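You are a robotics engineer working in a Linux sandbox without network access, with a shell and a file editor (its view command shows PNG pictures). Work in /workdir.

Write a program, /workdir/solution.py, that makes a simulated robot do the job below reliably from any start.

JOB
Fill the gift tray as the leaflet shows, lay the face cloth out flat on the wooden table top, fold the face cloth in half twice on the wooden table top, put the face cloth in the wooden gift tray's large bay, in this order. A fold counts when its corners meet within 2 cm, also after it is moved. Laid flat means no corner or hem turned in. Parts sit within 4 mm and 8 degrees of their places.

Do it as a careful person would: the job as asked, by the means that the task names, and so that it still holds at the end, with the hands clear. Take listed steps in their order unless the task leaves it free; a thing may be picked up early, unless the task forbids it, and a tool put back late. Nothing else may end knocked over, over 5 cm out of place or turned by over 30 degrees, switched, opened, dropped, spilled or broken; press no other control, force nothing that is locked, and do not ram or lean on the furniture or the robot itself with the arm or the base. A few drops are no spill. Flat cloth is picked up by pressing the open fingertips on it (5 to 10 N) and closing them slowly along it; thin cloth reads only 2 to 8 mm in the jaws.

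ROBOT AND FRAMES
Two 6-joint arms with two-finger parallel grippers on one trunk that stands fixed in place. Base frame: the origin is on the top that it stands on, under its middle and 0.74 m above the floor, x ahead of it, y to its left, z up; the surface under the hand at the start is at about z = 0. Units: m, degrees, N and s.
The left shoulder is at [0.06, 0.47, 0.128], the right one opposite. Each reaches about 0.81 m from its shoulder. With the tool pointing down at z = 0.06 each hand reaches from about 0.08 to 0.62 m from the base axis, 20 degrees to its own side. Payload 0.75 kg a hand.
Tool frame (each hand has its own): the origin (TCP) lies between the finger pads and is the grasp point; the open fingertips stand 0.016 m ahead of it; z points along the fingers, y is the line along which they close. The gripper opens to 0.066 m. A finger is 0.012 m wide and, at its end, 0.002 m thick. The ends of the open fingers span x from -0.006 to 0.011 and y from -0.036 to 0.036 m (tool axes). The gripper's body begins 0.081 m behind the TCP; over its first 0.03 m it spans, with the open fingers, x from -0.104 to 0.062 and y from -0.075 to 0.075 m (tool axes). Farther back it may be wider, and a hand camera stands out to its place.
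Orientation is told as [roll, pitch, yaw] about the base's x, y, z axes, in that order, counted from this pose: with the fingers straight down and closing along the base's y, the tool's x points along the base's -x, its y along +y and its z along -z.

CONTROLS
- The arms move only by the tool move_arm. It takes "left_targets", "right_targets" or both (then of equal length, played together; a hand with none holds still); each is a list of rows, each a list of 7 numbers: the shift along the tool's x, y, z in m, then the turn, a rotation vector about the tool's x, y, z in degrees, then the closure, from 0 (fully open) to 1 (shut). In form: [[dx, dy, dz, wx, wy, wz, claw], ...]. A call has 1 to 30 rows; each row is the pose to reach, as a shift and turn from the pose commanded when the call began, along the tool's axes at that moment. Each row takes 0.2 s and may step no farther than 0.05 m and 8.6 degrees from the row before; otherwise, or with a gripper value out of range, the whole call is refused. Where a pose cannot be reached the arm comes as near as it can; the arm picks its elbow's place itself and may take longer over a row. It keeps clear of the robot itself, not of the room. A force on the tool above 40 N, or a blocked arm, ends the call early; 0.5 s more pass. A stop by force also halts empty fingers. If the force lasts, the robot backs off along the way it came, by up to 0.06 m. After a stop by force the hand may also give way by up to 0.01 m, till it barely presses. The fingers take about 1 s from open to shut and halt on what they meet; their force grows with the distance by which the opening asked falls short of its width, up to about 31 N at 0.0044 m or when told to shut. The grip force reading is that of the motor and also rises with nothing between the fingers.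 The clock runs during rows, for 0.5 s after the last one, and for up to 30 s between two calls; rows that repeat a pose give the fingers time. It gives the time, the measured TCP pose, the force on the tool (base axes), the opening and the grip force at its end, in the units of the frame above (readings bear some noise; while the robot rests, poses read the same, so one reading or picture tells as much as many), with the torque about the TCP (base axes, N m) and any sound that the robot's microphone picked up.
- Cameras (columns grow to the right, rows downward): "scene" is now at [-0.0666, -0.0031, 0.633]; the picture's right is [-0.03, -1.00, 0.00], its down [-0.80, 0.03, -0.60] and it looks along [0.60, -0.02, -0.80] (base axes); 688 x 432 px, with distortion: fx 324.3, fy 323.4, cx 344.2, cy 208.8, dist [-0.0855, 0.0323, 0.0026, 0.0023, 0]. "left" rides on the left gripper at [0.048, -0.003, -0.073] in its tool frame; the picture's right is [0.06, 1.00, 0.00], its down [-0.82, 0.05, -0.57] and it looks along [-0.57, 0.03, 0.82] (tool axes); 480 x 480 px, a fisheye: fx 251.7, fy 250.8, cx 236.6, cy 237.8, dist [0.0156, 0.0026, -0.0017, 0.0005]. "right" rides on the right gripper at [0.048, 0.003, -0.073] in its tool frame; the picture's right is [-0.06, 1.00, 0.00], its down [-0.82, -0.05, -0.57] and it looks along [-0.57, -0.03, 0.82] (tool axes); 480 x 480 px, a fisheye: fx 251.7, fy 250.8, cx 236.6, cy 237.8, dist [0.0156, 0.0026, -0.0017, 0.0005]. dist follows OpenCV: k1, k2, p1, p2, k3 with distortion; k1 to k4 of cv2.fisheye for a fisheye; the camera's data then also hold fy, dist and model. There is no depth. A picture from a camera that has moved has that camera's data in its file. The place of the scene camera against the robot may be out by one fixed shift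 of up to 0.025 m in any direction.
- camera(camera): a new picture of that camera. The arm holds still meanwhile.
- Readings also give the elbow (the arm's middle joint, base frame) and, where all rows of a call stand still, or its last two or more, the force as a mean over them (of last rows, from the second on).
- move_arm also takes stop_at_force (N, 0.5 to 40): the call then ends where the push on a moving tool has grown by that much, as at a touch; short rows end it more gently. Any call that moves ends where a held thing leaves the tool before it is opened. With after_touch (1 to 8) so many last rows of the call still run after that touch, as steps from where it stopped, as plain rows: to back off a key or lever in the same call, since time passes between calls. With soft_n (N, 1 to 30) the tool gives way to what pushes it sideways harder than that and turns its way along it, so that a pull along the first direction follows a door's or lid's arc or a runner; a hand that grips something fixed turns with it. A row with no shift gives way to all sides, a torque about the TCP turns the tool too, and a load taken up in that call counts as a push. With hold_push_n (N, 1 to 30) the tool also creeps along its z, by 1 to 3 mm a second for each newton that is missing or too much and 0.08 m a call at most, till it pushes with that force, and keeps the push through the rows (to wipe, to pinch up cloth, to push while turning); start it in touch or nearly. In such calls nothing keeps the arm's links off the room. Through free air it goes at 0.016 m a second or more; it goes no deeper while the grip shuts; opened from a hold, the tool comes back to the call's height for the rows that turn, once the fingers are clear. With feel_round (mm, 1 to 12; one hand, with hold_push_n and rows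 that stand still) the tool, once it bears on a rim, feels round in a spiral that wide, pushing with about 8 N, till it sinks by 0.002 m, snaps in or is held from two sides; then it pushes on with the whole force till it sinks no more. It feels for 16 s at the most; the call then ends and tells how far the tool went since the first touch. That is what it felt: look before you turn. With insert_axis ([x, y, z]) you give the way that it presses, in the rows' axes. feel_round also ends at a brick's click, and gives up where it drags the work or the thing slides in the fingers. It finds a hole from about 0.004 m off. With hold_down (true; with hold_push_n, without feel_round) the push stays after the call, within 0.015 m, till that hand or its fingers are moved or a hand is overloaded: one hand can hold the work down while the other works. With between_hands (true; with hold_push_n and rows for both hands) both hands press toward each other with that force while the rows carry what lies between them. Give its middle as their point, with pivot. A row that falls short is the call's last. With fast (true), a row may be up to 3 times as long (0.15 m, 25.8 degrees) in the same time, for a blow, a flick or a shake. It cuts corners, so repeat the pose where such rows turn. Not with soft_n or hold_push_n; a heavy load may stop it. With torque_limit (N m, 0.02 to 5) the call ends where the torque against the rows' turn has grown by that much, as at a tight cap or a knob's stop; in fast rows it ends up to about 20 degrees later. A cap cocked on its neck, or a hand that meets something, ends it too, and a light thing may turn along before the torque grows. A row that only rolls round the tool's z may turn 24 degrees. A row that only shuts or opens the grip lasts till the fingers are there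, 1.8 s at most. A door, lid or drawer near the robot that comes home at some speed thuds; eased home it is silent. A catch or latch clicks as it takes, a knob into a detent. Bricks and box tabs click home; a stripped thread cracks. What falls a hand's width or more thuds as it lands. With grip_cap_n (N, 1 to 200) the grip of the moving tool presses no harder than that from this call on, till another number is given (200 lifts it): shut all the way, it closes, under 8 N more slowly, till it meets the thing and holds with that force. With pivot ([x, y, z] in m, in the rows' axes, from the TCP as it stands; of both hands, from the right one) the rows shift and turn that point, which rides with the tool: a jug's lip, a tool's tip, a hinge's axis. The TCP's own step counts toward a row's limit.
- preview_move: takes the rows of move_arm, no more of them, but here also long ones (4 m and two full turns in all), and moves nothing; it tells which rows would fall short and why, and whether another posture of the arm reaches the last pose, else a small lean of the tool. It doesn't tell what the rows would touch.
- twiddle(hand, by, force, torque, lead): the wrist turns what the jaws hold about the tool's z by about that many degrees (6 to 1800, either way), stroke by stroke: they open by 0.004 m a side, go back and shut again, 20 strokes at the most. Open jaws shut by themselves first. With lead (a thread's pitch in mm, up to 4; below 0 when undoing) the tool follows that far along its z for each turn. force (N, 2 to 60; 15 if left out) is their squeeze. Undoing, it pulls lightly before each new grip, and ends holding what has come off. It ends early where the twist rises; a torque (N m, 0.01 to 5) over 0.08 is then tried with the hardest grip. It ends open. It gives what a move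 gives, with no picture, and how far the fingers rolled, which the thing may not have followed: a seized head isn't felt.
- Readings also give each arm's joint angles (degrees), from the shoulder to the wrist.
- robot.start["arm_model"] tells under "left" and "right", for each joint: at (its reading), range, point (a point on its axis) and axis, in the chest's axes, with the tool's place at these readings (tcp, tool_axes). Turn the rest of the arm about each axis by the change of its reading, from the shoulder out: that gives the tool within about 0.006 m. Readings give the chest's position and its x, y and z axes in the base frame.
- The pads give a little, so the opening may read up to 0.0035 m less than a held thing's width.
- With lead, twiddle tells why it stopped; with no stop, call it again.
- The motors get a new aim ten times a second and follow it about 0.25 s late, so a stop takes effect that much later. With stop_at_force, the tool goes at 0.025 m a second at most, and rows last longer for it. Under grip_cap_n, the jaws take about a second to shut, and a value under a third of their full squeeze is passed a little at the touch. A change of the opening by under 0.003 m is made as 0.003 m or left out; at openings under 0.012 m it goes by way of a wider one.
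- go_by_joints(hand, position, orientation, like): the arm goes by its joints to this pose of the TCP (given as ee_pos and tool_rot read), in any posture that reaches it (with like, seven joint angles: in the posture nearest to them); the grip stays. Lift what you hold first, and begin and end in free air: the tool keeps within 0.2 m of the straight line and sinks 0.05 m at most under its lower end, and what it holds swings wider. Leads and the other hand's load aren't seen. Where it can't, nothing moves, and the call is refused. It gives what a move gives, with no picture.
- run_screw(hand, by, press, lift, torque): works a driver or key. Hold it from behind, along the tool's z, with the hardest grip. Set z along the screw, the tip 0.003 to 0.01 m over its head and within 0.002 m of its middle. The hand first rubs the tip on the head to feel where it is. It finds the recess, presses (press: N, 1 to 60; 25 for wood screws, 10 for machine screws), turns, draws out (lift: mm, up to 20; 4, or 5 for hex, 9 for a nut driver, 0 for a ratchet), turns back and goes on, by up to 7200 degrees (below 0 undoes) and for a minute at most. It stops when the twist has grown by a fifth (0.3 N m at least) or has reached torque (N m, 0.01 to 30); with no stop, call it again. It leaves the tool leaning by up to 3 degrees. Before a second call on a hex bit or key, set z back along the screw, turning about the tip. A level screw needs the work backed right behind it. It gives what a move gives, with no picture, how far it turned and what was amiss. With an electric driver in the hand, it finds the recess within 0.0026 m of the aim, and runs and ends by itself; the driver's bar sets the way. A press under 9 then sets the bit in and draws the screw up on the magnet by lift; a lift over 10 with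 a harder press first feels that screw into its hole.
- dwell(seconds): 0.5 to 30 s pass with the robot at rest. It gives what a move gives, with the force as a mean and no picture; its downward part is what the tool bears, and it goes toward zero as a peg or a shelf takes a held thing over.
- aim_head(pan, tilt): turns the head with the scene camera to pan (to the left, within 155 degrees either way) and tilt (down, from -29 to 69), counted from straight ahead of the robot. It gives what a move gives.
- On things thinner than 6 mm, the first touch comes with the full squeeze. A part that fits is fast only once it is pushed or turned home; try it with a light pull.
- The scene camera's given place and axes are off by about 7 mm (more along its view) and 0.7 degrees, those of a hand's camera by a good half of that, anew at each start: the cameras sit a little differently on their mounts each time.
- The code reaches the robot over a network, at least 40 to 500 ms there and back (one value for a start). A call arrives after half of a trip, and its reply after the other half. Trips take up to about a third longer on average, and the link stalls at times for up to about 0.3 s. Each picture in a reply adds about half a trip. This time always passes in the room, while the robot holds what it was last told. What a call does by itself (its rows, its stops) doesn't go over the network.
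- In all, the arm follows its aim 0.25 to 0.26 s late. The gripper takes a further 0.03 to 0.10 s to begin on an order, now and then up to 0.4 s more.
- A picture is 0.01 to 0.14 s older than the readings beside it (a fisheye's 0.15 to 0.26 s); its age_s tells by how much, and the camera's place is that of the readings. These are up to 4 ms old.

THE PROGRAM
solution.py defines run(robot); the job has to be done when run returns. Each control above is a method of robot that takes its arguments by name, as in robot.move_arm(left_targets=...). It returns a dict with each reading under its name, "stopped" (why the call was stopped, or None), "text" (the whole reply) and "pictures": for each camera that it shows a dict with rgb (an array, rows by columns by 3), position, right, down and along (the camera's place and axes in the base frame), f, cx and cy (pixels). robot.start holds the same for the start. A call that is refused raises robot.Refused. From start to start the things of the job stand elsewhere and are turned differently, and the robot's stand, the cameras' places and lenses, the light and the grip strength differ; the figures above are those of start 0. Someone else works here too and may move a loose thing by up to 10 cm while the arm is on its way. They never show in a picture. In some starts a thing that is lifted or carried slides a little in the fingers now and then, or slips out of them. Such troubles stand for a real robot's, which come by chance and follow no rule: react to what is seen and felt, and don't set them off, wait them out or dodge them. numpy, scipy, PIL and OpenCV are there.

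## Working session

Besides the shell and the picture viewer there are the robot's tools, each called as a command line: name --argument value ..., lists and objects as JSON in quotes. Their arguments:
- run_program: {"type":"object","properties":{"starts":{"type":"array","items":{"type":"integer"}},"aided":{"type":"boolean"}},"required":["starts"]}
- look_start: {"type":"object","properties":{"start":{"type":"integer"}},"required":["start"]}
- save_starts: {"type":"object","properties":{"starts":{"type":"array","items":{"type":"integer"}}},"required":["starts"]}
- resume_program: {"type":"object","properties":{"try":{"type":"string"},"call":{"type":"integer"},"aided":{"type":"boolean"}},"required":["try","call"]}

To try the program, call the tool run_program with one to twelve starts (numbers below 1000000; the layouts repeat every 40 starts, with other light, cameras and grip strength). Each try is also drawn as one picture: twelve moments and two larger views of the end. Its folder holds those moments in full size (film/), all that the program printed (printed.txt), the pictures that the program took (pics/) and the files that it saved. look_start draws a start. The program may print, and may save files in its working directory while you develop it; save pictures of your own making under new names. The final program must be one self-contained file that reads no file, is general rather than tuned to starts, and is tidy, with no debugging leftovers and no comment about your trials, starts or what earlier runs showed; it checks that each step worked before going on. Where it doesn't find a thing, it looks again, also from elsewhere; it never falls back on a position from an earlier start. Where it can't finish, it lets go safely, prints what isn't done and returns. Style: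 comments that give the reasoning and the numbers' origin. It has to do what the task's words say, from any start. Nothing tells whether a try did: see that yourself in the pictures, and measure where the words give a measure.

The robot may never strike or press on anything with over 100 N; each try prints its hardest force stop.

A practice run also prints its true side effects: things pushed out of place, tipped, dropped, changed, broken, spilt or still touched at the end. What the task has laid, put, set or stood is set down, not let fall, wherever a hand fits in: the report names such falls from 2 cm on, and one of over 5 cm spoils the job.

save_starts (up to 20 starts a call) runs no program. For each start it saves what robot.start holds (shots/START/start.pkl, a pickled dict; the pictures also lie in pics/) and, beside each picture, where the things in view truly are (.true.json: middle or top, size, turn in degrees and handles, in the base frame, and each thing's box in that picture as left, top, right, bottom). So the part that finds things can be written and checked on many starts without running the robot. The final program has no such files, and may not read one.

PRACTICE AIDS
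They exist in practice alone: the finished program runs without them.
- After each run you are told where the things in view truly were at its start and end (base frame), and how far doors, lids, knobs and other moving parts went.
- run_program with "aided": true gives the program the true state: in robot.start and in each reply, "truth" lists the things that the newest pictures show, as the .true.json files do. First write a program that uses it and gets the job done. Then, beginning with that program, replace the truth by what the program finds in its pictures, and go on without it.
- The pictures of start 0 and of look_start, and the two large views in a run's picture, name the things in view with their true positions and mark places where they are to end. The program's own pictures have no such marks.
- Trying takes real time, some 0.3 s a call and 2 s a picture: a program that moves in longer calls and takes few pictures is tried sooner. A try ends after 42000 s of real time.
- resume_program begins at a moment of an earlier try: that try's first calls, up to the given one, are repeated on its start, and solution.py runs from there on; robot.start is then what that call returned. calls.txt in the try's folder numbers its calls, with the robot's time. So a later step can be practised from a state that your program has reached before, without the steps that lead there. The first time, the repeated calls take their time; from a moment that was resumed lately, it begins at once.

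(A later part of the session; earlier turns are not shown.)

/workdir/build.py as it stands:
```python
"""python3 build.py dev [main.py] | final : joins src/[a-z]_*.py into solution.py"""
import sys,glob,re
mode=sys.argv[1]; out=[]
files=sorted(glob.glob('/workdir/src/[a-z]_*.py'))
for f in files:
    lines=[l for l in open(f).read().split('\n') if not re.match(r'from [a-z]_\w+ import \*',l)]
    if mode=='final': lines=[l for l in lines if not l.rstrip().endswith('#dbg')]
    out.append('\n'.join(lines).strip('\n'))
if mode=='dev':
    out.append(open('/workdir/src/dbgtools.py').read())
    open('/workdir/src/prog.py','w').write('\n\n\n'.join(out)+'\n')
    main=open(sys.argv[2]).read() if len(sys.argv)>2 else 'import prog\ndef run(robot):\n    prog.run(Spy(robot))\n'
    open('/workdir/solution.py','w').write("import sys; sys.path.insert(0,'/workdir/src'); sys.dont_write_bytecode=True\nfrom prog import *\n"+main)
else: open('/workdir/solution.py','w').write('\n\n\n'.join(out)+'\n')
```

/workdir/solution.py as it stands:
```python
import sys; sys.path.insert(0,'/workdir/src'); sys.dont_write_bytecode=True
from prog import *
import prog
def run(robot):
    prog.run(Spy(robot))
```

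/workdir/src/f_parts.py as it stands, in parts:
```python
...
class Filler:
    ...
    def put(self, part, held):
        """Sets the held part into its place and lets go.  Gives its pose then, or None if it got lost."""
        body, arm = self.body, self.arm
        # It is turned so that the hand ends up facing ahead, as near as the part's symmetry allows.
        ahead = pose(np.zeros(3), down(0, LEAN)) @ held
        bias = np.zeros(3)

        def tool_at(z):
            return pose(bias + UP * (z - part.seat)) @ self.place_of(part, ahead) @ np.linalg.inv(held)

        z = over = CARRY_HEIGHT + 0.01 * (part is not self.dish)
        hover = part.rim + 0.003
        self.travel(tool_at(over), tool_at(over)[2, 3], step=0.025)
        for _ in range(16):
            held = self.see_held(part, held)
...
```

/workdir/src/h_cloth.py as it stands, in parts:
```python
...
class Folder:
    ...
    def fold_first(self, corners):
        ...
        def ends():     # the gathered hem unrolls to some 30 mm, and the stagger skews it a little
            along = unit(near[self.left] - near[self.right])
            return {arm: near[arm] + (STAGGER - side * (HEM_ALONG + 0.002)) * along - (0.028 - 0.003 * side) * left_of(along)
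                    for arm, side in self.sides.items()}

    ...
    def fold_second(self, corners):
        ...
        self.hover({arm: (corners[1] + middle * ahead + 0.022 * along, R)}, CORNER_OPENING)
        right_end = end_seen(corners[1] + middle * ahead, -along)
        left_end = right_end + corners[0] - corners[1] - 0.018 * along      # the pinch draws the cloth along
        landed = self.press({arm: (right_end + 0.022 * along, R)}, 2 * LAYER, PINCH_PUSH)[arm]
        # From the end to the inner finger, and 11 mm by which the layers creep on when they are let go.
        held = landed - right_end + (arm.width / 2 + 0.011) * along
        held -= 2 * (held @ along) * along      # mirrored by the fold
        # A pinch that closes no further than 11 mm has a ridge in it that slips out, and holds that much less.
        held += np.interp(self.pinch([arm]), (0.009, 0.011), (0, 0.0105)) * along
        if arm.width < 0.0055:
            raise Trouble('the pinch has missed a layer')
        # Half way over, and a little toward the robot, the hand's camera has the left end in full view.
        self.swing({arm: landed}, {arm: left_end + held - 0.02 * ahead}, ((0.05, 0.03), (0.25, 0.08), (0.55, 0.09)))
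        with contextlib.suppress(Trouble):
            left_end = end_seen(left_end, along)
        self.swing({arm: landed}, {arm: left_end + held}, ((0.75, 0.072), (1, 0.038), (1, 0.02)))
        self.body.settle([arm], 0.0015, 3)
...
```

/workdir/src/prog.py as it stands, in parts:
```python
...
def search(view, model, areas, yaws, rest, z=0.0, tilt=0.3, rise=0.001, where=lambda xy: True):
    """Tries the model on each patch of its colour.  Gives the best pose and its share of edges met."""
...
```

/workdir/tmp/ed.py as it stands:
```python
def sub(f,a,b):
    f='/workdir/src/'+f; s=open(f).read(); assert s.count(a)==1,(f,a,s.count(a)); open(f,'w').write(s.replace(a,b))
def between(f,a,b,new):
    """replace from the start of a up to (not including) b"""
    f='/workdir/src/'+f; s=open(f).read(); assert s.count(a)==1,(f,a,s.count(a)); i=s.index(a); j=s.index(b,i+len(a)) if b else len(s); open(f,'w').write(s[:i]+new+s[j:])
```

run_program --starts '[41,42,43,44,45,46,47,48,49,50,51,52]' --aided true

```text
start 41: the program ran to its end; ended at 359 s after 256 calls; force stops 0; side effects: none; picture: runs/087_start41/film.png
truly, at the start (base frame, m): wooden gift tray middle [0.316, 0.44, 0.018], turned -90.0 degrees; slatted soap dish middle [0.486, 0.535, 0.024], turned -90.0 degrees; blossom bath soap middle [0.5, 0.456, 0.021], turned 0.0 degrees; hand balm tin middle [0.52, 0.246, 0.017], turned -67.0 degrees; face cloth middle [0.419, -0.371, 0.007], its own corners [[0.399, -0.419, 0.008], [0.55, -0.534, 0.024], [0.338, -0.333, 0.008], [0.325, -0.194, 0.003]], 62% lying open; wooden table top top [0.346, 0.12, 0.0], turned -90.0 degrees; wooden gift tray's large bay top [0.316, 0.487, 0.006], turned -90.0 degrees; gift board middle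 [0.486, 0.45, 0.004], turned -90.0 degrees; bath gift leaflet middle [0.636, 0.55, 0.133], turned -90.0 degrees
truly, at the end (base frame, m): wooden gift tray middle [0.316, 0.441, 0.018], turned -90.0 degrees; slatted soap dish middle [0.351, 0.341, 0.022], turned -90.0 degrees; blossom bath soap middle [0.351, 0.341, 0.045], turned 90.0 degrees; hand balm tin middle [0.26, 0.341, 0.023], turned -64.0 degrees; face cloth middle [0.317, 0.483, 0.019], its own corners [[0.25, 0.556, 0.032], [0.251, 0.562, 0.021], [0.254, 0.558, 0.015], [0.251, 0.552, 0.009]], 26% lying open; wooden table top top [0.346, 0.12, 0.0], turned -90.0 degrees; wooden gift tray's large bay top [0.316, 0.488, 0.006], turned -90.0 degrees; microwave door middle [0.346, -0.804, 0.311], turned to 0.0 degrees (shut 0.0, open 100.0); gift board middle [0.486, 0.45, 0.004], turned -90.0 degrees; microwave turntable middle [0.511, -0.812, 0.219], turned to 0.0 degrees (shut 0.0, open 90.0); bath gift leaflet middle [0.636, 0.55, 0.133], turned -90.0 degrees; top left sink unit drawer middle [0.375, -0.891, 0.047], slid to 0.0 (shut 0.0, open 0.475)
truly, parts that move: microwave door turns from 0 (shut) to 100 (open) degrees: 0 at the start, 0 to 0 on the way, 0 at the end; top left sink unit drawer slides from 0 (shut) to 475 (open) mm: 0 at the start, 0 to 0 on the way, 0 at the end; microwave turntable turns from 0 (shut) to 90 (open) degrees: 0 at the start, 0 to 0 on the way, 0 at the end
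The gift tray is filled, with the folded face cloth in its large bay.

start 42: the program ran to its end; ended at 470 s after 318 calls; force stops 0; side effects: none; picture: runs/087_start42/film.png
truly, at the start (base frame, m): wooden gift tray middle [0.316, 0.34, 0.018], turned -90.0 degrees; slatted soap dish middle [0.486, 0.435, 0.024], turned -90.0 degrees; blossom bath soap middle [0.486, 0.345, 0.021], turned -90.0 degrees; hand balm tin middle [0.365, 0.549, 0.017], turned -16.0 degrees; face cloth middle [0.472, -0.449, 0.007], its own corners [[0.483, -0.5, 0.008], [0.672, -0.513, 0.024], [0.385, -0.462, 0.008], [0.296, -0.353, 0.003]], 62% lying open; wooden table top top [0.346, 0.02, 0.0], turned -90.0 degrees; wooden gift tray's large bay top [0.316, 0.387, 0.006], turned -90.0 degrees; gift board middle [0.486, 0.35, 0.004], turned -90.0 degrees
truly, at the end (base frame, m): wooden gift tray middle [0.319, 0.338, 0.018], turned -90.0 degrees; slatted soap dish middle [0.355, 0.238, 0.022], turned -90.0 degrees; blossom bath soap middle [0.354, 0.237, 0.045], turned -90.0 degrees; hand balm tin middle [0.263, 0.238, 0.023], turned 8.0 degrees; face cloth middle [0.313, 0.379, 0.019], its own corners [[0.251, 0.45, 0.03], [0.25, 0.458, 0.022], [0.246, 0.462, 0.016], [0.246, 0.453, 0.009]], 26% lying open; wooden table top top [0.346, 0.02, 0.0], turned -90.0 degrees; wooden gift tray's large bay top [0.319, 0.385, 0.006], turned -90.0 degrees; bath gift leaflet middle [0.636, 0.45, 0.133], turned -90.0 degrees; gift board middle [0.486, 0.35, 0.004], turned -90.0 degrees; microwave door middle [0.346, -0.904, 0.311], turned to 0.0 degrees (shut 0.0, open 100.0)
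truly, parts that move: microwave door turns from 0 (shut) to 100 (open) degrees: 0 at the start, 0 to 0 on the way, 0 at the end
The gift tray is filled, with the folded face cloth in its large bay.

start 43: the program ran to its end; ended at 364 s after 248 calls; force stops 0; side effects: none; picture: runs/087_start43/film.png
truly, at the start (base frame, m): wooden gift tray middle [0.316, 0.44, 0.018], turned -90.0 degrees; slatted soap dish middle [0.485, 0.568, 0.024], turned -19.0 degrees; blossom bath soap middle [0.486, 0.445, 0.021], turned -90.0 degrees; hand balm tin middle [0.486, 0.36, 0.025], turned -90.0 degrees; face cloth middle [0.404, -0.328, 0.007], its own corners [[0.391, -0.378, 0.008], [0.556, -0.472, 0.024], [0.319, -0.301, 0.008], [0.287, -0.164, 0.003]], 62% lying open; wooden table top top [0.346, 0.12, 0.0], turned -90.0 degrees; wooden gift tray's large bay top [0.316, 0.487, 0.006], turned -90.0 degrees; microwave door middle [0.346, -0.804, 0.311], turned to 0.0 degrees (shut 0.0, open 100.0); gift board middle [0.486, 0.45, 0.004], turned -90.0 degrees
truly, at the end (base frame, m): wooden gift tray middle [0.321, 0.441, 0.018], turned -89.0 degrees; slatted soap dish middle [0.358, 0.34, 0.022], turned -89.0 degrees; blossom bath soap middle [0.358, 0.341, 0.045], turned -89.0 degrees; hand balm tin middle [0.265, 0.34, 0.023], turned -87.0 degrees; face cloth middle [0.318, 0.478, 0.019], its own corners [[0.244, 0.541, 0.029], [0.246, 0.552, 0.022], [0.243, 0.551, 0.016], [0.239, 0.537, 0.009]], 27% lying open; wooden table top top [0.346, 0.12, 0.0], turned -90.0 degrees; wooden gift tray's large bay top [0.32, 0.488, 0.006], turned -89.0 degrees; microwave door middle [0.346, -0.804, 0.311], turned to 0.0 degrees (shut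 0.0, open 100.0); gift board middle [0.486, 0.45, 0.004], turned -90.0 degrees; bath gift leaflet middle [0.642, 0.558, 0.133], turned -89.0 degrees; top left sink unit drawer middle [0.375, -0.891, 0.047], slid to 0.0 (shut 0.0, open 0.475)
truly, parts that move: microwave door turns from 0 (shut) to 100 (open) degrees: 0 at the start, 0 to 0 on the way, 0 at the end; top left sink unit drawer slides from 0 (shut) to 475 (open) mm: 0 at the start, 0 to 0 on the way, 0 at the end
The gift tray is filled, with the folded face cloth in its large bay.

start 44: the program ran to its end; ended at 350 s after 256 calls; force stops 0; side effects: none; picture: runs/087_start44/film.png
truly, at the start (base frame, m): wooden gift tray middle [0.316, 0.44, 0.018], turned -90.0 degrees; slatted soap dish middle [0.486, 0.535, 0.024], turned -90.0 degrees; blossom bath soap middle [0.486, 0.445, 0.021], turned -90.0 degrees; hand balm tin middle [0.513, 0.206, 0.017], turned 143.0 degrees; face cloth middle [0.466, -0.383, 0.007], its own corners [[0.457, -0.434, 0.008], [0.628, -0.515, 0.024], [0.38, -0.362, 0.008], [0.337, -0.228, 0.003]], 62% lying open; wooden table top top [0.346, 0.12, 0.0], turned -90.0 degrees; wooden gift tray's large bay top [0.316, 0.487, 0.006], turned -90.0 degrees; gift board middle [0.486, 0.45, 0.004], turned -90.0 degrees; bath gift leaflet middle [0.643, 0.548, 0.133], turned -89.0 degrees
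truly, at the end (base frame, m): wooden gift tray middle [0.315, 0.44, 0.018], turned -90.0 degrees; slatted soap dish middle [0.349, 0.34, 0.022], turned -90.0 degrees; blossom bath soap middle [0.348, 0.34, 0.045], turned -90.0 degrees; hand balm tin middle [0.258, 0.341, 0.023], turned 145.0 degrees; face cloth middle [0.314, 0.484, 0.02], its own corners [[0.246, 0.559, 0.031], [0.248, 0.569, 0.022], [0.252, 0.559, 0.015], [0.247, 0.551, 0.009]], 27% lying open; wooden table top top [0.346, 0.12, 0.0], turned -90.0 degrees; wooden gift tray's large bay top [0.315, 0.487, 0.006], turned -90.0 degrees; microwave door middle [0.346, -0.804, 0.311], turned to 0.0 degrees (shut 0.0, open 100.0); gift board middle [0.486, 0.45, 0.004], turned -90.0 degrees; bath gift leaflet middle [0.643, 0.548, 0.133], turned -89.0 degrees
truly, parts that move: microwave door turns from 0 (shut) to 100 (open) degrees: 0 at the start, 0 to 0 on the way, 0 at the end; top left sink unit drawer slides from 0 (shut) to 475 (open) mm: 0 at the start, 0 to 0 on the way, 0 at the end
The gift tray is filled, with the folded face cloth in its large bay.

start 45: the program ran to its end; ended at 371 s after 253 calls; force stops 0; side effects: none; picture: runs/087_start45/film.png
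truly, at the start (base frame, m): wooden gift tray middle [0.316, 0.44, 0.018], turned -90.0 degrees; slatted soap dish middle [0.486, 0.535, 0.024], turned -90.0 degrees; blossom bath soap middle [0.486, 0.445, 0.021], turned -90.0 degrees; hand balm tin middle [0.468, 0.321, 0.025], turned -104.0 degrees; face cloth middle [0.432, -0.371, 0.007], its own corners [[0.433, -0.423, 0.008], [0.616, -0.472, 0.024], [0.344, -0.367, 0.008], [0.277, -0.244, 0.003]], 62% lying open; wooden table top top [0.346, 0.12, 0.0], turned -90.0 degrees; wooden gift tray's large bay top [0.316, 0.487, 0.006], turned -90.0 degrees; gift board middle [0.486, 0.45, 0.004], turned -90.0 degrees; bath gift leaflet middle [0.648, 0.547, 0.133], turned -89.0 degrees
truly, at the end (base frame, m): wooden gift tray middle [0.316, 0.44, 0.018], turned -90.0 degrees; slatted soap dish middle [0.351, 0.341, 0.022], turned -90.0 degrees; blossom bath soap middle [0.351, 0.34, 0.045], turned -90.0 degrees; hand balm tin middle [0.259, 0.341, 0.023], turned -94.0 degrees; face cloth middle [0.31, 0.485, 0.019], its own corners [[0.253, 0.558, 0.031], [0.246, 0.572, 0.019], [0.243, 0.563, 0.014], [0.255, 0.563, 0.009]], 27% lying open; wooden table top top [0.346, 0.12, 0.0], turned -90.0 degrees; wooden gift tray's large bay top [0.316, 0.487, 0.006], turned -90.0 degrees; microwave door middle [0.346, -0.804, 0.311], turned to 0.0 degrees (shut 0.0, open 100.0); gift board middle [0.486, 0.45, 0.004], turned -90.0 degrees; bath gift leaflet middle [0.648, 0.547, 0.133], turned -89.0 degrees
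truly, parts that move: top left sink unit drawer slides from 0 (shut) to 475 (open) mm: 0 at the start, 0 to 0 on the way, 0 at the end; microwave door turns from 0 (shut) to 100 (open) degrees: 0 at the start, 0 to 0 on the way, 0 at the end
The gift tray is filled, with the folded face cloth in its large bay.

start 46: the program ran to its end; ended at 375 s after 288 calls; force stops 0; side effects: none; picture: runs/087_start46/film.png
truly, at the start (base frame, m): wooden gift tray middle [0.316, 0.44, 0.018], turned -90.0 degrees; slatted soap dish middle [0.474, 0.566, 0.02], turned -170.0 degrees; blossom bath soap middle [0.486, 0.445, 0.021], turned -90.0 degrees; hand balm tin middle [0.499, 0.38, 0.025], turned 95.0 degrees; face cloth middle [0.404, -0.35, 0.007], its own corners [[0.391, -0.401, 0.008], [0.554, -0.497, 0.024], [0.32, -0.323, 0.008], [0.289, -0.185, 0.003]], 61% lying open; wooden table top top [0.346, 0.12, 0.0], turned -90.0 degrees; wooden gift tray's large bay top [0.316, 0.487, 0.006], turned -90.0 degrees; gift board middle [0.486, 0.45, 0.004], turned -90.0 degrees; bath gift leaflet middle [0.636, 0.55, 0.133], turned -90.0 degrees
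truly, at the end (base frame, m): wooden gift tray middle [0.316, 0.44, 0.018], turned -90.0 degrees; slatted soap dish middle [0.352, 0.34, 0.022], turned -90.0 degrees; blossom bath soap middle [0.351, 0.341, 0.045], turned -90.0 degrees; hand balm tin middle [0.26, 0.341, 0.023], turned 103.0 degrees; face cloth middle [0.316, 0.482, 0.019], its own corners [[0.251, 0.553, 0.031], [0.25, 0.561, 0.022], [0.25, 0.56, 0.016], [0.25, 0.554, 0.009]], 27% lying open; wooden table top top [0.346, 0.12, 0.0], turned -90.0 degrees; wooden gift tray's large bay top [0.316, 0.487, 0.006], turned -90.0 degrees; microwave door middle [0.346, -0.804, 0.311], turned to 0.0 degrees (shut 0.0, open 100.0); gift board middle [0.486, 0.45, 0.004], turned -90.0 degrees; bath gift leaflet middle [0.636, 0.55, 0.133], turned -90.0 degrees; top left sink unit drawer middle [0.375, -0.891, 0.047], slid to 0.0 (shut 0.0, open 0.475)
truly, parts that move: microwave door turns from 0 (shut) to 100 (open) degrees: 0 at the start, 0 to 0 on the way, 0 at the end; top left sink unit drawer slides from 0 (shut) to 475 (open) mm: 0 at the start, 0 to 0 on the way, 0 at the end
The gift tray is filled, with the folded face cloth in its large bay.

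start 47: the program ran to its end; ended at 384 s after 281 calls; force stops 0; side effects: none; picture: runs/087_start47/film.png
truly, at the start (base frame, m): wooden gift tray middle [0.313, 0.457, 0.018], turned -90.0 degrees; slatted soap dish middle [0.486, 0.535, 0.024], turned -90.0 degrees; blossom bath soap middle [0.486, 0.445, 0.021], turned -90.0 degrees; hand balm tin middle [0.485, 0.304, 0.022], turned 140.0 degrees; face cloth middle [0.493, -0.362, 0.007], its own corners [[0.492, -0.414, 0.008], [0.672, -0.471, 0.024], [0.405, -0.354, 0.008], [0.345, -0.227, 0.003]], 62% lying open; wooden table top top [0.346, 0.12, 0.0], turned -90.0 degrees; wooden gift tray's large bay top [0.313, 0.504, 0.006], turned -90.0 degrees; gift board middle [0.486, 0.45, 0.004], turned -90.0 degrees; bath gift leaflet middle [0.64, 0.553, 0.133], turned -91.0 degrees
truly, at the end (base frame, m): wooden gift tray middle [0.316, 0.456, 0.018], turned -90.0 degrees; slatted soap dish middle [0.351, 0.356, 0.022], turned -90.0 degrees; blossom bath soap middle [0.35, 0.356, 0.045], turned -90.0 degrees; hand balm tin middle [0.26, 0.356, 0.023], turned 151.0 degrees; face cloth middle [0.314, 0.495, 0.019], its own corners [[0.243, 0.563, 0.03], [0.244, 0.572, 0.021], [0.243, 0.571, 0.015], [0.247, 0.56, 0.009]], 26% lying open; wooden table top top [0.346, 0.12, 0.0], turned -90.0 degrees; wooden gift tray's large bay top [0.316, 0.503, 0.006], turned -90.0 degrees; microwave door middle [0.346, -0.804, 0.311], turned to 0.0 degrees (shut 0.0, open 100.0); gift board middle [0.486, 0.45, 0.004], turned -90.0 degrees; bath gift leaflet middle [0.64, 0.553, 0.133], turned -91.0 degrees; top left sink unit drawer middle [0.375, -0.891, 0.047], slid to 0.0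 (shut 0.0, open 0.475)
truly, parts that move: microwave door turns from 0 (shut) to 100 (open) degrees: 0 at the start, 0 to 0 on the way, 0 at the end; top left sink unit drawer slides from 0 (shut) to 475 (open) mm: 0 at the start, 0 to 0 on the way, 0 at the end
The gift tray is filled, with the folded face cloth in its large bay.

start 48: the program ran to its end; ended at 464 s after 289 calls; force stops 0; side effects: none; picture: runs/087_start48/film.png
truly, at the start (base frame, m): wooden gift tray middle [0.316, 0.39, 0.018], turned -90.0 degrees; slatted soap dish middle [0.486, 0.485, 0.024], turned -90.0 degrees; blossom bath soap middle [0.486, 0.395, 0.021], turned -90.0 degrees; hand balm tin middle [0.469, 0.248, 0.021], turned 28.0 degrees; face cloth middle [0.39, -0.416, 0.007], its own corners [[0.381, -0.468, 0.008], [0.551, -0.55, 0.024], [0.304, -0.395, 0.008], [0.262, -0.261, 0.003]], 62% lying open; wooden table top top [0.346, 0.07, 0.0], turned -90.0 degrees; wooden gift tray's large bay top [0.316, 0.437, 0.006], turned -90.0 degrees; gift board middle [0.486, 0.4, 0.004], turned -90.0 degrees
truly, at the end (base frame, m): wooden gift tray middle [0.316, 0.392, 0.018], turned -90.0 degrees; slatted soap dish middle [0.35, 0.292, 0.022], turned -90.0 degrees; blossom bath soap middle [0.349, 0.292, 0.045], turned -90.0 degrees; hand balm tin middle [0.26, 0.292, 0.023], turned 29.0 degrees; face cloth middle [0.315, 0.433, 0.02], its own corners [[0.267, 0.505, 0.029], [0.259, 0.522, 0.026], [0.248, 0.514, 0.018], [0.247, 0.505, 0.009]], 27% lying open; wooden table top top [0.346, 0.07, 0.0], turned -90.0 degrees; wooden gift tray's large bay top [0.316, 0.439, 0.006], turned -90.0 degrees; microwave door middle [0.346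, -0.854, 0.311], turned to 0.0 degrees (shut 0.0, open 100.0); gift board middle [0.486, 0.4, 0.004], turned -90.0 degrees; bath gift leaflet middle [0.636, 0.5, 0.133], turned -90.0 degrees
truly, parts that move: microwave door turns from 0 (shut) to 100 (open) degrees: 0 at the start, 0 to 0 on the way, 0 at the end; microwave turntable turns from 0 (shut) to 90 (open) degrees: 0 at the start, 0 to 0 on the way, 0 at the end
Trying again, since the pinch has missed a layer
The gift tray is filled, with the folded face cloth in its large bay.

start 49: the program ran to its end; ended at 388 s after 249 calls; force stops 0; side effects: none; picture: runs/087_start49/film.png
truly, at the start (base frame, m): wooden gift tray middle [0.316, 0.44, 0.018], turned -90.0 degrees; slatted soap dish middle [0.486, 0.535, 0.024], turned -90.0 degrees; blossom bath soap middle [0.486, 0.445, 0.021], turned -90.0 degrees; hand balm tin middle [0.465, 0.379, 0.025], turned 169.0 degrees; face cloth middle [0.375, -0.344, 0.007], its own corners [[0.348, -0.389, 0.008], [0.478, -0.527, 0.024], [0.301, -0.294, 0.008], [0.31, -0.154, 0.003]], 62% lying open; wooden table top top [0.346, 0.12, 0.0], turned -90.0 degrees; wooden gift tray's large bay top [0.316, 0.487, 0.006], turned -90.0 degrees; microwave door middle [0.346, -0.804, 0.311], turned to 0.0 degrees (shut 0.0, open 100.0); gift board middle [0.486, 0.45, 0.004], turned -90.0 degrees; bath gift leaflet middle [0.636, 0.55, 0.133], turned -90.0 degrees; top left sink unit drawer middle [0.375, -0.891, 0.047], slid to 0.0 (shut 0.0, open 0.475)
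truly, at the end (base frame, m): wooden gift tray middle [0.318, 0.441, 0.018], turned -90.0 degrees; slatted soap dish middle [0.354, 0.34, 0.022], turned -90.0 degrees; blossom bath soap middle [0.352, 0.34, 0.045], turned -90.0 degrees; hand balm tin middle [0.262, 0.34, 0.023], turned 177.0 degrees; face cloth middle [0.318, 0.486, 0.019], its own corners [[0.26, 0.558, 0.03], [0.256, 0.572, 0.021], [0.255, 0.567, 0.015], [0.253, 0.56, 0.009]], 27% lying open; wooden table top top [0.346, 0.12, 0.0], turned -90.0 degrees; wooden gift tray's large bay top [0.318, 0.488, 0.006], turned -90.0 degrees; microwave door middle [0.346, -0.804, 0.311], turned to 0.0 degrees (shut 0.0, open 100.0); gift board middle [0.486, 0.45, 0.004], turned -90.0 degrees; bath gift leaflet middle [0.636, 0.55, 0.133], turned -90.0 degrees
truly, parts that move: microwave door turns from 0 (shut) to 100 (open) degrees: 0 at the start, 0 to 0 on the way, 0 at the end; top left sink unit drawer slides from 0 (shut) to 475 (open) mm: 0 at the start, 0 to 0 on the way, 0 at the end
The gift tray is filled, with the folded face cloth in its large bay.

start 50: the program ran to its end; ended at 424 s after 278 calls; force stops 0; side effects: none; picture: runs/087_start50/film.png
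truly, at the start (base frame, m): wooden gift tray middle [0.316, 0.44, 0.018], turned -90.0 degrees; slatted soap dish middle [0.486, 0.535, 0.024], turned -90.0 degrees; blossom bath soap middle [0.486, 0.445, 0.021], turned -90.0 degrees; hand balm tin middle [0.461, 0.324, 0.025], turned 180.0 degrees; face cloth middle [0.413, -0.368, 0.007], its own corners [[0.394, -0.416, 0.008], [0.544, -0.531, 0.024], [0.332, -0.331, 0.008], [0.318, -0.191, 0.003]], 62% lying open; wooden table top top [0.346, 0.12, 0.0], turned -90.0 degrees; wooden gift tray's large bay top [0.316, 0.487, 0.006], turned -90.0 degrees; gift board middle [0.486, 0.45, 0.004], turned -90.0 degrees; microwave door middle [0.346, -0.804, 0.311], turned to 0.0 degrees (shut 0.0, open 100.0); bath gift leaflet middle [0.636, 0.55, 0.133], turned -90.0 degrees
truly, at the end (base frame, m): wooden gift tray middle [0.315, 0.441, 0.018], turned -90.0 degrees; slatted soap dish middle [0.35, 0.341, 0.022], turned -90.0 degrees; blossom bath soap middle [0.349, 0.341, 0.045], turned -90.0 degrees; hand balm tin middle [0.259, 0.342, 0.023], turned -174.0 degrees; face cloth middle [0.316, 0.483, 0.019], its own corners [[0.246, 0.552, 0.029], [0.247, 0.563, 0.022], [0.251, 0.564, 0.014], [0.251, 0.546, 0.009]], 27% lying open; wooden table top top [0.346, 0.12, 0.0], turned -90.0 degrees; wooden gift tray's large bay top [0.316, 0.488, 0.006], turned -90.0 degrees; microwave door middle [0.346, -0.804, 0.311], turned to 0.0 degrees (shut 0.0, open 100.0); gift board middle [0.486, 0.45, 0.004], turned -90.0 degrees; microwave turntable middle [0.511, -0.812, 0.219], turned to 0.0 degrees (shut 0.0, open 90.0); bath gift leaflet middle [0.636, 0.55, 0.133], turned -90.0 degrees; top left sink unit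 drawer middle [0.375, -0.891, 0.047], slid to 0.0 (shut 0.0, open 0.475)
truly, parts that move: microwave door turns from 0 (shut) to 100 (open) degrees: 0 at the start, 0 to 0 on the way, 0 at the end; top left sink unit drawer slides from 0 (shut) to 475 (open) mm: 0 at the start, 0 to 0 on the way, 0 at the end; microwave turntable turns from 0 (shut) to 90 (open) degrees: 0 at the start, 0 to 0 on the way, 0 at the end
Trying again, since the face cloth was not held
The gift tray is filled, with the folded face cloth in its large bay.

start 51: the program ran to its end; ended at 416 s after 274 calls; force stops 0; side effects: none; picture: runs/087_start51/film.png
truly, at the start (base frame, m): wooden gift tray middle [0.309, 0.423, 0.018], turned -88.0 degrees; slatted soap dish middle [0.486, 0.535, 0.024], turned -90.0 degrees; blossom bath soap middle [0.486, 0.445, 0.021], turned -90.0 degrees; hand balm tin middle [0.432, 0.208, 0.017], turned -79.0 degrees; face cloth middle [0.463, -0.336, 0.007], its own corners [[0.469, -0.388, 0.008], [0.656, -0.419, 0.024], [0.374, -0.341, 0.008], [0.297, -0.224, 0.003]], 62% lying open; wooden table top top [0.346, 0.12, 0.0], turned -90.0 degrees; wooden gift tray's large bay top [0.307, 0.47, 0.006], turned -88.0 degrees; gift board middle [0.486, 0.45, 0.004], turned -90.0 degrees; bath gift leaflet middle [0.636, 0.55, 0.133], turned -90.0 degrees
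truly, at the end (base frame, m): wooden gift tray middle [0.306, 0.424, 0.018], turned -89.0 degrees; slatted soap dish middle [0.344, 0.326, 0.022], turned -89.0 degrees; blossom bath soap middle [0.342, 0.326, 0.045], turned -88.0 degrees; hand balm tin middle [0.252, 0.323, 0.023], turned -64.0 degrees; face cloth middle [0.308, 0.462, 0.019], its own corners [[0.233, 0.527, 0.03], [0.231, 0.533, 0.02], [0.232, 0.534, 0.014], [0.234, 0.518, 0.009]], 27% lying open; wooden table top top [0.346, 0.12, 0.0], turned -90.0 degrees; wooden gift tray's large bay top [0.305, 0.471, 0.006], turned -89.0 degrees; microwave door middle [0.346, -0.804, 0.311], turned to 0.0 degrees (shut 0.0, open 100.0); gift board middle [0.486, 0.45, 0.004], turned -90.0 degrees; bath gift leaflet middle [0.636, 0.55, 0.133], turned -90.0 degrees
truly, parts that move: microwave door turns from 0 (shut) to 100 (open) degrees: 0 at the start, 0 to 0 on the way, 0 at the end; top left sink unit drawer slides from 0 (shut) to 475 (open) mm: 0 at the start, 0 to 0 on the way, 0 at the end
The gift tray is filled, with the folded face cloth in its large bay.

start 52: the program ran to its end; ended at 467 s after 274 calls; force stops 0; side effects: none; picture: runs/087_start52/film.png
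truly, at the start (base frame, m): wooden gift tray middle [0.316, 0.44, 0.018], turned -90.0 degrees; slatted soap dish middle [0.486, 0.535, 0.024], turned -90.0 degrees; blossom bath soap middle [0.487, 0.47, 0.021], turned 89.0 degrees; hand balm tin middle [0.466, 0.306, 0.023], turned -118.0 degrees; face cloth middle [0.471, -0.358, 0.007], its own corners [[0.455, -0.408, 0.008], [0.614, -0.511, 0.024], [0.387, -0.327, 0.008], [0.363, -0.189, 0.003]], 62% lying open; wooden table top top [0.346, 0.12, 0.0], turned -90.0 degrees; wooden gift tray's large bay top [0.316, 0.487, 0.006], turned -90.0 degrees; gift board middle [0.486, 0.45, 0.004], turned -90.0 degrees
truly, at the end (base frame, m): wooden gift tray middle [0.317, 0.44, 0.018], turned -90.0 degrees; slatted soap dish middle [0.353, 0.34, 0.022], turned -90.0 degrees; blossom bath soap middle [0.352, 0.34, 0.045], turned 90.0 degrees; hand balm tin middle [0.261, 0.339, 0.023], turned -116.0 degrees; face cloth middle [0.319, 0.482, 0.019], its own corners [[0.25, 0.548, 0.03], [0.244, 0.558, 0.02], [0.246, 0.558, 0.014], [0.258, 0.55, 0.009]], 27% lying open; wooden table top top [0.346, 0.12, 0.0], turned -90.0 degrees; wooden gift tray's large bay top [0.317, 0.487, 0.006], turned -90.0 degrees; microwave door middle [0.346, -0.804, 0.311], turned to 0.0 degrees (shut 0.0, open 100.0); gift board middle [0.486, 0.45, 0.004], turned -90.0 degrees; bath gift leaflet middle [0.647, 0.534, 0.133], turned -89.0 degrees; top left sink unit drawer middle [0.375, -0.891, 0.047], slid to 0.0 (shut 0.0, open 0.475)
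truly, parts that move: microwave door turns from 0 (shut) to 100 (open) degrees: 0 at the start, 0 to 0 on the way, 0 at the end; top left sink unit drawer slides from 0 (shut) to 475 (open) mm: 0 at the start, 0 to 0 on the way, 0 at the end
The gift tray is filled, with the folded face cloth in its large bay.
```

```bash
cd /workdir; python3 tmp/fs.py 087; grep -h PARTS runs/087*/log.txt | cut -c11-; cp -r src tmp/src_087; python3 build.py final; cp solution.py tmp/final_087.py; python3 -m pyflakes solution.py 2>&1 | head; wc solution.py
```

```text
087/41   F1 w(  5,  5) L( -3,  9) R(  0, 11) | F2 w(  8) c0( -5,  1) c1( -7, 12) c2( -5,  9) max 14 | ST w( 21) d0(  4,  3) d2(  8, -3) max 10  
087/42   F1 w(  5,  5) L( -8,  4) R(  4, 10) | F2 w(  8) c0(-10, -6) c1( -9,  4) c2(-11,  5) max 12 | ST w( 21) d0( 15,  3) d2( 11,  4) max 13  
087/43   F1 w(  5,  5) L( -3,  7) R(  0, 12) | F2 w( 12) c0(  0,  0) c1(  1, 12) c2( -6,  6) max 12 | ST w( 23) d0(  5,  4) d2( 10,  8) max 17 regrip None [13.3] 
087/44   F1 w(  5,  6) L( -3,  5) R(  1,  7) | F2 w( 11) c0( -8,  9) c1(-10, 21) c2( -7,  6) max 23 | ST w( 18) d0(  7, -1) d2( 12,  2) max 18  
087/45   F1 w(  5,  6) L( -8,  9) R( -6,  9) | F2 w( 13) c0( -0,  2) c1( -4, 21) c2(-12,  7) max 21 | ST w( 20) d0( -2, -7) d2( -0, -7) max 16 regrip None [14.4] 
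087/46   F1 w(  4,  7) L( -2,  8) R( -0, 13) | F2 w( 12) c0(  2, -1) c1(  2, 14) c2( -5,  7) max 15 | ST w( 19) d0( -1,  0) d2(  5, -1) max  8 regrip None [14.3] 
087/47   F1 w(  5,  5) L( -5,  7) R(  2,  8) | F2 w(  8) c0( -6, -1) c1( -6, 12) c2( -8,  8) max 13 | ST w( 17) d0(  2,  4) d2(  4,  3) max 12  
087/48   F1 w(  5,  5) L( -3,  8) R(-14,  5) | F2 w(  8) c0(  9, -5) c1(  2, 15) c2( -6,  6) max 21 | ST w( 22) d0( 11,  5) d2(  7,  3) max 21 regrip None [14.4]  the pinch has missed a layer
087/49   F1 w(  6,  5) L( -1,  4) R( -1, 11) | F2 w( 11) c0(  2, -4) c1(  3, 11) c2( -6,  3) max 15 | ST w( 22) d0(  5,  2) d2(  8,  4) max 15 regrip None [12.9] 
087/50   F1 w(  6,  6) L( -4,  6) R( -3, 12) | F2 w(  8) c0( -5, -3) c1( -9,  8) c2( -8,  6) max 12 | ST w( 22) d0(  0,  9) d2(  8, 12) max 18 sweep  the face cloth was not held
087/51   F1 w(  5,  5) L( -7,  8) R(  4, 10) | F2 w(  9) c0( -8, -0) c1(-10, 11) c2( -9,  8) max 15 | ST w( 19) d0(  7,  9) d2(  7,  8) max 16  
087/52   F1 w(  5,  5) L( -9,  9) R( -4, 11) | F2 w(  7) c0( -8, -3) c1(-14,  9) c2(-12,  8) max 16 | ST w( 17) d0(  0,  1) d2( -0, -0) max 16 regrip slip [9.2] 
f1L ( -5,  7)+-(  3,  2) f1R ( -1, 10)+-(  5,  2) e2 ( -3, -1)+-(  5,  4) c1 ( -5, 12)+-(  5,  5) st (  4,  3)+-(  5,  4) end ( 16, 15)+-(  4,  3)
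PARTS  dish [-0 -1.3 22] y0 t0 soap [-0 -1.3 45] y0 t0 tin [-0 -0 23] y26 t0
PARTS  dish [0 -0.3 22] y0 t0 soap [1 -1.3 45] y0 t0 tin [0 0 23] y-82 t0
PARTS  dish [1.6 -1.1 22] y0 t0 soap [0.6 -1.1 45] y0 t0 tin [0 -1.8 23] y2 t0
PARTS  dish [-0 -2.3 22] y0 t0 soap [-0 -3.3 45] y0 t0 tin [-1 -1 23] y55 t0
PARTS  dish [-1 -1.3 22] y0 t0 soap [-0 -1.3 45] y0 t0 tin [-1 -1 23] y-4 t0
PARTS  dish [-0 -0.3 22] y0 t0 soap [-1 -1.3 45] y0 t0 tin [-1 -0 23] y13 t0
PARTS  dish [0 -1.3 22] y0 t0 soap [0 -2.3 45] y0 t0 tin [0 -0 23] y61 t0
PARTS  dish [0 -2.3 22] y0 t0 soap [0 -3.3 45] y0 t0 tin [0 -0 23] y-61 t0
PARTS  dish [1 -0.3 22] y0 t0 soap [1 -2.3 45] y0 t0 tin [1 -0 23] y87 t0
PARTS  dish [-0 -1.3 22] y0 t0 soap [-0 -2.3 45] y0 t0 tin [-1 -0 23] y-84 t0
PARTS  dish [-1.4 -0 22] y0 t0 soap [-1.4 -2 45] y1 t0 tin [0 0.2 23] y25 t0
PARTS  dish [-0 -0.3 22] y0 t0 soap [-0 -1.3 45] y0 t0 tin [1 -0 23] y-26 t0
python3.13: No module named pyflakes
  1938  13141 102413 solution.py
```

```bash
cd /workdir; python3 - <<'E'
import re,glob,numpy as np
for name in ('soap dish','soap','tin'):
    A=[];B=[];C=[];N=[]
    for f in sorted(glob.glob('runs/08[17]*/log.txt')):
        L=open(f).read().split('\n'); P=[l for l in L if re.search(r' put %s \['%name,l)]; R=[l for l in L if re.search(r'RESULT %s \['%name,l)]
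        g=lambda l:[float(x) for x in re.search(r'\[(.*?)\]',l)[1].split()]
        A.append(g(P[-2])); B.append(g(P[-1])); C.append(g(R[-1])); N.append(len(P))
    print(name,'hover',np.mean(A,0).round(1),np.std(A,0).round(1),'down',np.mean(B,0).round(1),np.std(B,0).round(1),'result',np.mean(C,0).round(1),np.std(C,0).round(1),N)
E
grep -v '^ *[0-9]* *[0-9.]*    [lr] ' runs/087_start48/log.txt | sed -n '/CHECKPOINT step0/,$p' | cut -c1-200 | grep -v "agree\|CHECK" | head -48
```

```text
soap dish hover [-0.4  0.1 13.2] [0.8 0.6 0.7] down [-0.5  0.1  0.5] [0.7 0.6 0.7] result [-0.9  0.1  0.6] [0.6 0.6 0.3] [7, 7, 3, 3, 5, 3, 3, 8, 7, 3, 3, 3, 3, 3, 3, 3, 3, 3, 5, 5, 3, 3, 7, 5]
soap hover [ 0.4  0.  10.1] [0.6 0.5 0.6] down [ 0.8 -0.1  0.5] [1.1 0.7 0.4] result [-0.3 -0.2  0.6] [0.7 0.8 0.2] [3, 3, 3, 6, 3, 3, 3, 3, 3, 6, 3, 3, 3, 4, 3, 3, 4, 3, 3, 3, 3, 3, 3, 3]
tin hover [-0.1  0.2 12.6] [0.8 0.6 0.9] down [0.8 0.1 1.6] [1.2 0.7 2.2] result [ 0.4  0.3 -0.4] [0.8 0.5 0.4] [6, 4, 3, 6, 3, 7, 4, 3, 3, 4, 4, 3, 3, 6, 3, 3, 3, 11, 5, 4, 3, 3, 3, 4]
198 302.5   see left area 0.0095 c2[0.6 -6.8] | true [[149, -203, 3], [444, -200, 3], [442, 100, 3], [145, 91, 3]] 1.0
198 302.5 corner left [442.6 93.2] from guess [-4.9 -2.1] 93 0.9
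199 302.5   see right area 0.0099 c1[-1.0 -5.1] | true [[149, -203, 3], [444, -200, 3], [442, 100, 3], [145, 91, 3]] 1.0
199 302.5 corner right [443.0 -205.1] from guess [-4.6 -6.5] 84 1.0
206 313.0 landed left [0.3 -1.9 3.9] [1.0, -2.3, 10.7]
206 313.0 landed right [1.0 4.1 3.8] [0.7, -0.4, 10.7]
207 321.6 pinched left w 0.0051 [426.7 72.4 3.7] 11.2
207 321.6 pinched right w 0.0054 [428.1 -181.8 3.8] 10.1
212 328.1   see left area 0.0061 c3[1.8 -3.6] | true [[163, -206, 3], [264, -188, 98], [256, 99, 80], [158, 93, 3]] 0.57
212 328.1 corner left [159.8 89.4] from guess [1.3 -2.8] 90 1.4
213 328.1   see right area 0.0091 c0[-1.3 -3.1] | true [[163, -206, 3], [264, -188, 98], [256, 99, 80], [158, 93, 3]] 0.57
213 328.1 corner right [161.7 -209.1] from guess [2.7 -3.1] 79 1.1
217 334.4 fold1 w 0.0048 end err [-0.7 0.4 -1.2]
217 334.4 fold1 w 0.0051 end err [-0.7 -0.1 -0.2]
223 344.8   see over area 0.0430 c0[3.2 -3.5] c0[146.0 6.1] c3[144.8 11.5] c3[2.8 5.2] | true [[164, -210, 3], [160, -199, 14], [151, 97, 17], [156, 89, 3]] 0.52
223 344.8   rectangle [301.3 142.5 294.1 146.0] stray [2.2 1.6 4.7 5.5] [152.6 92.6] 93
223 344.8 REL step1 [[8, -299, 0], [4, -288, 11], [-5, 8, 14]] [156.0 89.0 3.0] max 307 top 0.024 0.52
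226 349.8   see right area 0.0152 c0[147.4 12.2] c0[-2.1 -3.8] | true [[164, -210, 3], [160, -199, 14], [151, 97, 17], [156, 89, 3]] 0.52
226 349.8   end [-2.5 6.8]
229 355.2 landed right [-0.0 0.4 7.2] [-0.4, -1.3, 9.5]
230 358.7 NOTE regrip None [14.4]
231 360.2 pinched right w 0.0128 [233.3 -173.0 7.2] 16.0
232 361.8 TROUBLE the pinch has missed a layer
238 370.1   see over area 0.0430 c0[133.1 6.7] c3[143.6 16.1] c3[2.4 5.0] c1[4.7 -6.3] | true [[176, -225, 3], [162, -221, 7], [150, 78, 17], [154, 70, 3]] 0.52
238 370.1   rectangle [296.4 143.1 298.5 146.0] stray [2.2 2.3 4.3 2.4] [151.6 71.7] 93
238 370.1 REL step1 [[22, -295, 0], [8, -291, 4], [-4, 8, 14]] [154.0 70.0 3.0] max 304 top 0.025 0.52
241 375.3   see right area 0.0151 c0[135.3 12.1] c1[0.4 -5.6] | true [[176, -225, 3], [162, -221, 7], [150, 78, 17], [154, 70, 3]] 0.52
241 375.3   end [-2.9 5.6]
247 383.7 landed right [2.3 2.6 6.6] [0.3, -1.4, 11.7]
248 387.7 pinched right w 0.0080 [235.4 -187.5 6.5] 15.3
252 392.9   see right area 0.0173 c2[0.5 0.4] | true [[170, -121, 94], [157, -123, 94], [149, 63, 17], [153, 57, 3]] 0.33
252 392.9   end [-0.5 1.1]
256 399.1 fold2 held [5.4 -59.1] end err [-3.4 -1.6 -3.3]
261 409.3   see over area 0.0216 c0[128.6 -134.4] c0[124.5 14.8] c1[1.7 -2.5] c0[-12.1 -145.1] | true [[171, 52, 27], [163, 71, 21], [156, 62, 11], [162, 56, 3]] 0.27
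261 409.3   rectangle [156.5 141.3 147.5 145.9] stray [8.2 4.1 1.7 2.8] [162.6 62.0] 88
261 409.3 REL step2 [[9, -4, 24], [1, 15, 18], [-6, 6, 8]] [162.0 56.0 3.0] max 21 top 0.051 0.27
261 409.3   rolled 0.02
264 415.5   see left area 0.0145 c0[132.3 -132.8] c0[131.6 15.7] | true [[171, 52, 27], [163, 71, 21], [156, 62, 11], [162, 56, 3]] 0.27
269 423.5 landed left [0.1 -3.1 8.8] [1.6, -0.3, 12.1]
270 427.5 pinched left w 0.0224 [269.7 3.1 8.1] 10.5
273 431.6    seek tray 0.49 [0.2 0.2 -0.1](-0.1 0.1 -0.0)
275 437.5    seek tray 0.66 [0.0 -0.1 -0.1](-0.0 0.0 -0.0)
276 439.4 REL hang [[-49, 10, 43], [-47, 26, 33], [-20, 18, 12]] [227.0 597.0 98.0] max 54 top 0.262 0.12
278 445.9   bay [319.5 432.9] tips [358.4 442.0 18.9] w 0.0134
283 455.5    tray 0.69 569 [0.6 -0.3 -0.0](0.1 -0.1 -0.1)
283 455.5   see bay area 0.0214 c0[118.9 -149.4] c0[127.5 -7.2] c1[1.4 -4.0] | true [[267, 505, 29], [259, 522, 26], [248, 514, 18], [247, 505, 9]] 0.27
283 455.5 REL stowed [[20, 0, 20], [12, 17, 17], [1, 9, 9]] [247.0 505.0 9.0] max 21 top 0.055 0.27
283 455.5   rectangle [157.8 147.5 140.5 142.6] stray [5.6 5.7 5.8 9.4] [257.0 514.3] 82
```

```bash
cd /workdir/tmp; python3 - <<'E'
from ed import *
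sub('h_cloth.py',"(0.028 - 0.003 * side)","(0.029 - 0.0015 * side)")
sub('h_cloth.py',"(0.009, 0.011), (0, 0.0105))","(0.009, 0.011), (0, 0.007))")
sub('f_parts.py',"        bias = np.zeros(3)\n","        bias = vec(0.0005, 0, 0)       # let go by the leaning jaws, a part settles back by about that\n")
E
cat main_drop2.py; cd ..; grep -h "RESULT.*None\|LOCATED\|plan turn\|NOTE tray" runs/087*/log.txt | cut -c1-150; grep -c "RESULT.*None" runs/087*/log.txt | tr '\n' ' '
```

```text
def run(robot):
    body=Body(Spy(robot)); tray=calibrate(body); f=Filler(body,tray); v=variant(); rng=np.random.default_rng(v); arm=body.left
    f.survey(); forced=v%40>=30; left={'soap dish':int(v%3==0),'soap':int(v%3!=0),'tin':1+(v%2)}; put=f.put
    def dropper(part,held):
        if not left[part.name]: return put(part,held)
        left[part.name]-=1; origin=arm.pose@held
        goal=f.place_of(part,pose(np.zeros(3),down(0,LEAN))@held); u=rng.uniform(0.35,0.8)
        P=goal.copy(); P[:3,3]=at(origin[:2,3]+u*(goal-origin)[:2,3],CARRY_HEIGHT+0.01*(part is not f.dish))
        T=P@np.linalg.inv(held)
        if forced: T=nudged(T,np.r_[0,0,0.03+0.02*rng.random(),rng.choice([-50,50]),0,0])
        if not arm.reaches(T): T=P@np.linalg.inv(held)
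        f.travel(T,T[2,3],step=0.025); body.grip([arm],FULL_OPENING); log('DROP',part.name); checkpoint('drop%d'%STATE['calls'],body,tray)
    f.put=dropper
    try: f.fill()
    except Trouble as e: log('GAVE UP',e)
    park(body,arm); body.look(); final_parts()
 80 110.5 RESULT soap None
 93 135.6 LOCATED soap 0.83 4 [465.0 333.2 24.6] tilt 3 /0 err [-0.1 1.7 3.6]
runs/087_start41/log.txt:0 runs/087_start42/log.txt:1 runs/087_start43/log.txt:0 runs/087_start44/log.txt:0 runs/087_start45/log.txt:0 runs/087_start46/log.txt:0 runs/087_start47/log.txt:0 runs/087_start48/log.txt:0 runs/087_start49/log.txt:0 runs/087_start50/log.txt:0 runs/087_start51/log.txt:0 runs/087_start52/log.txt:0 
```

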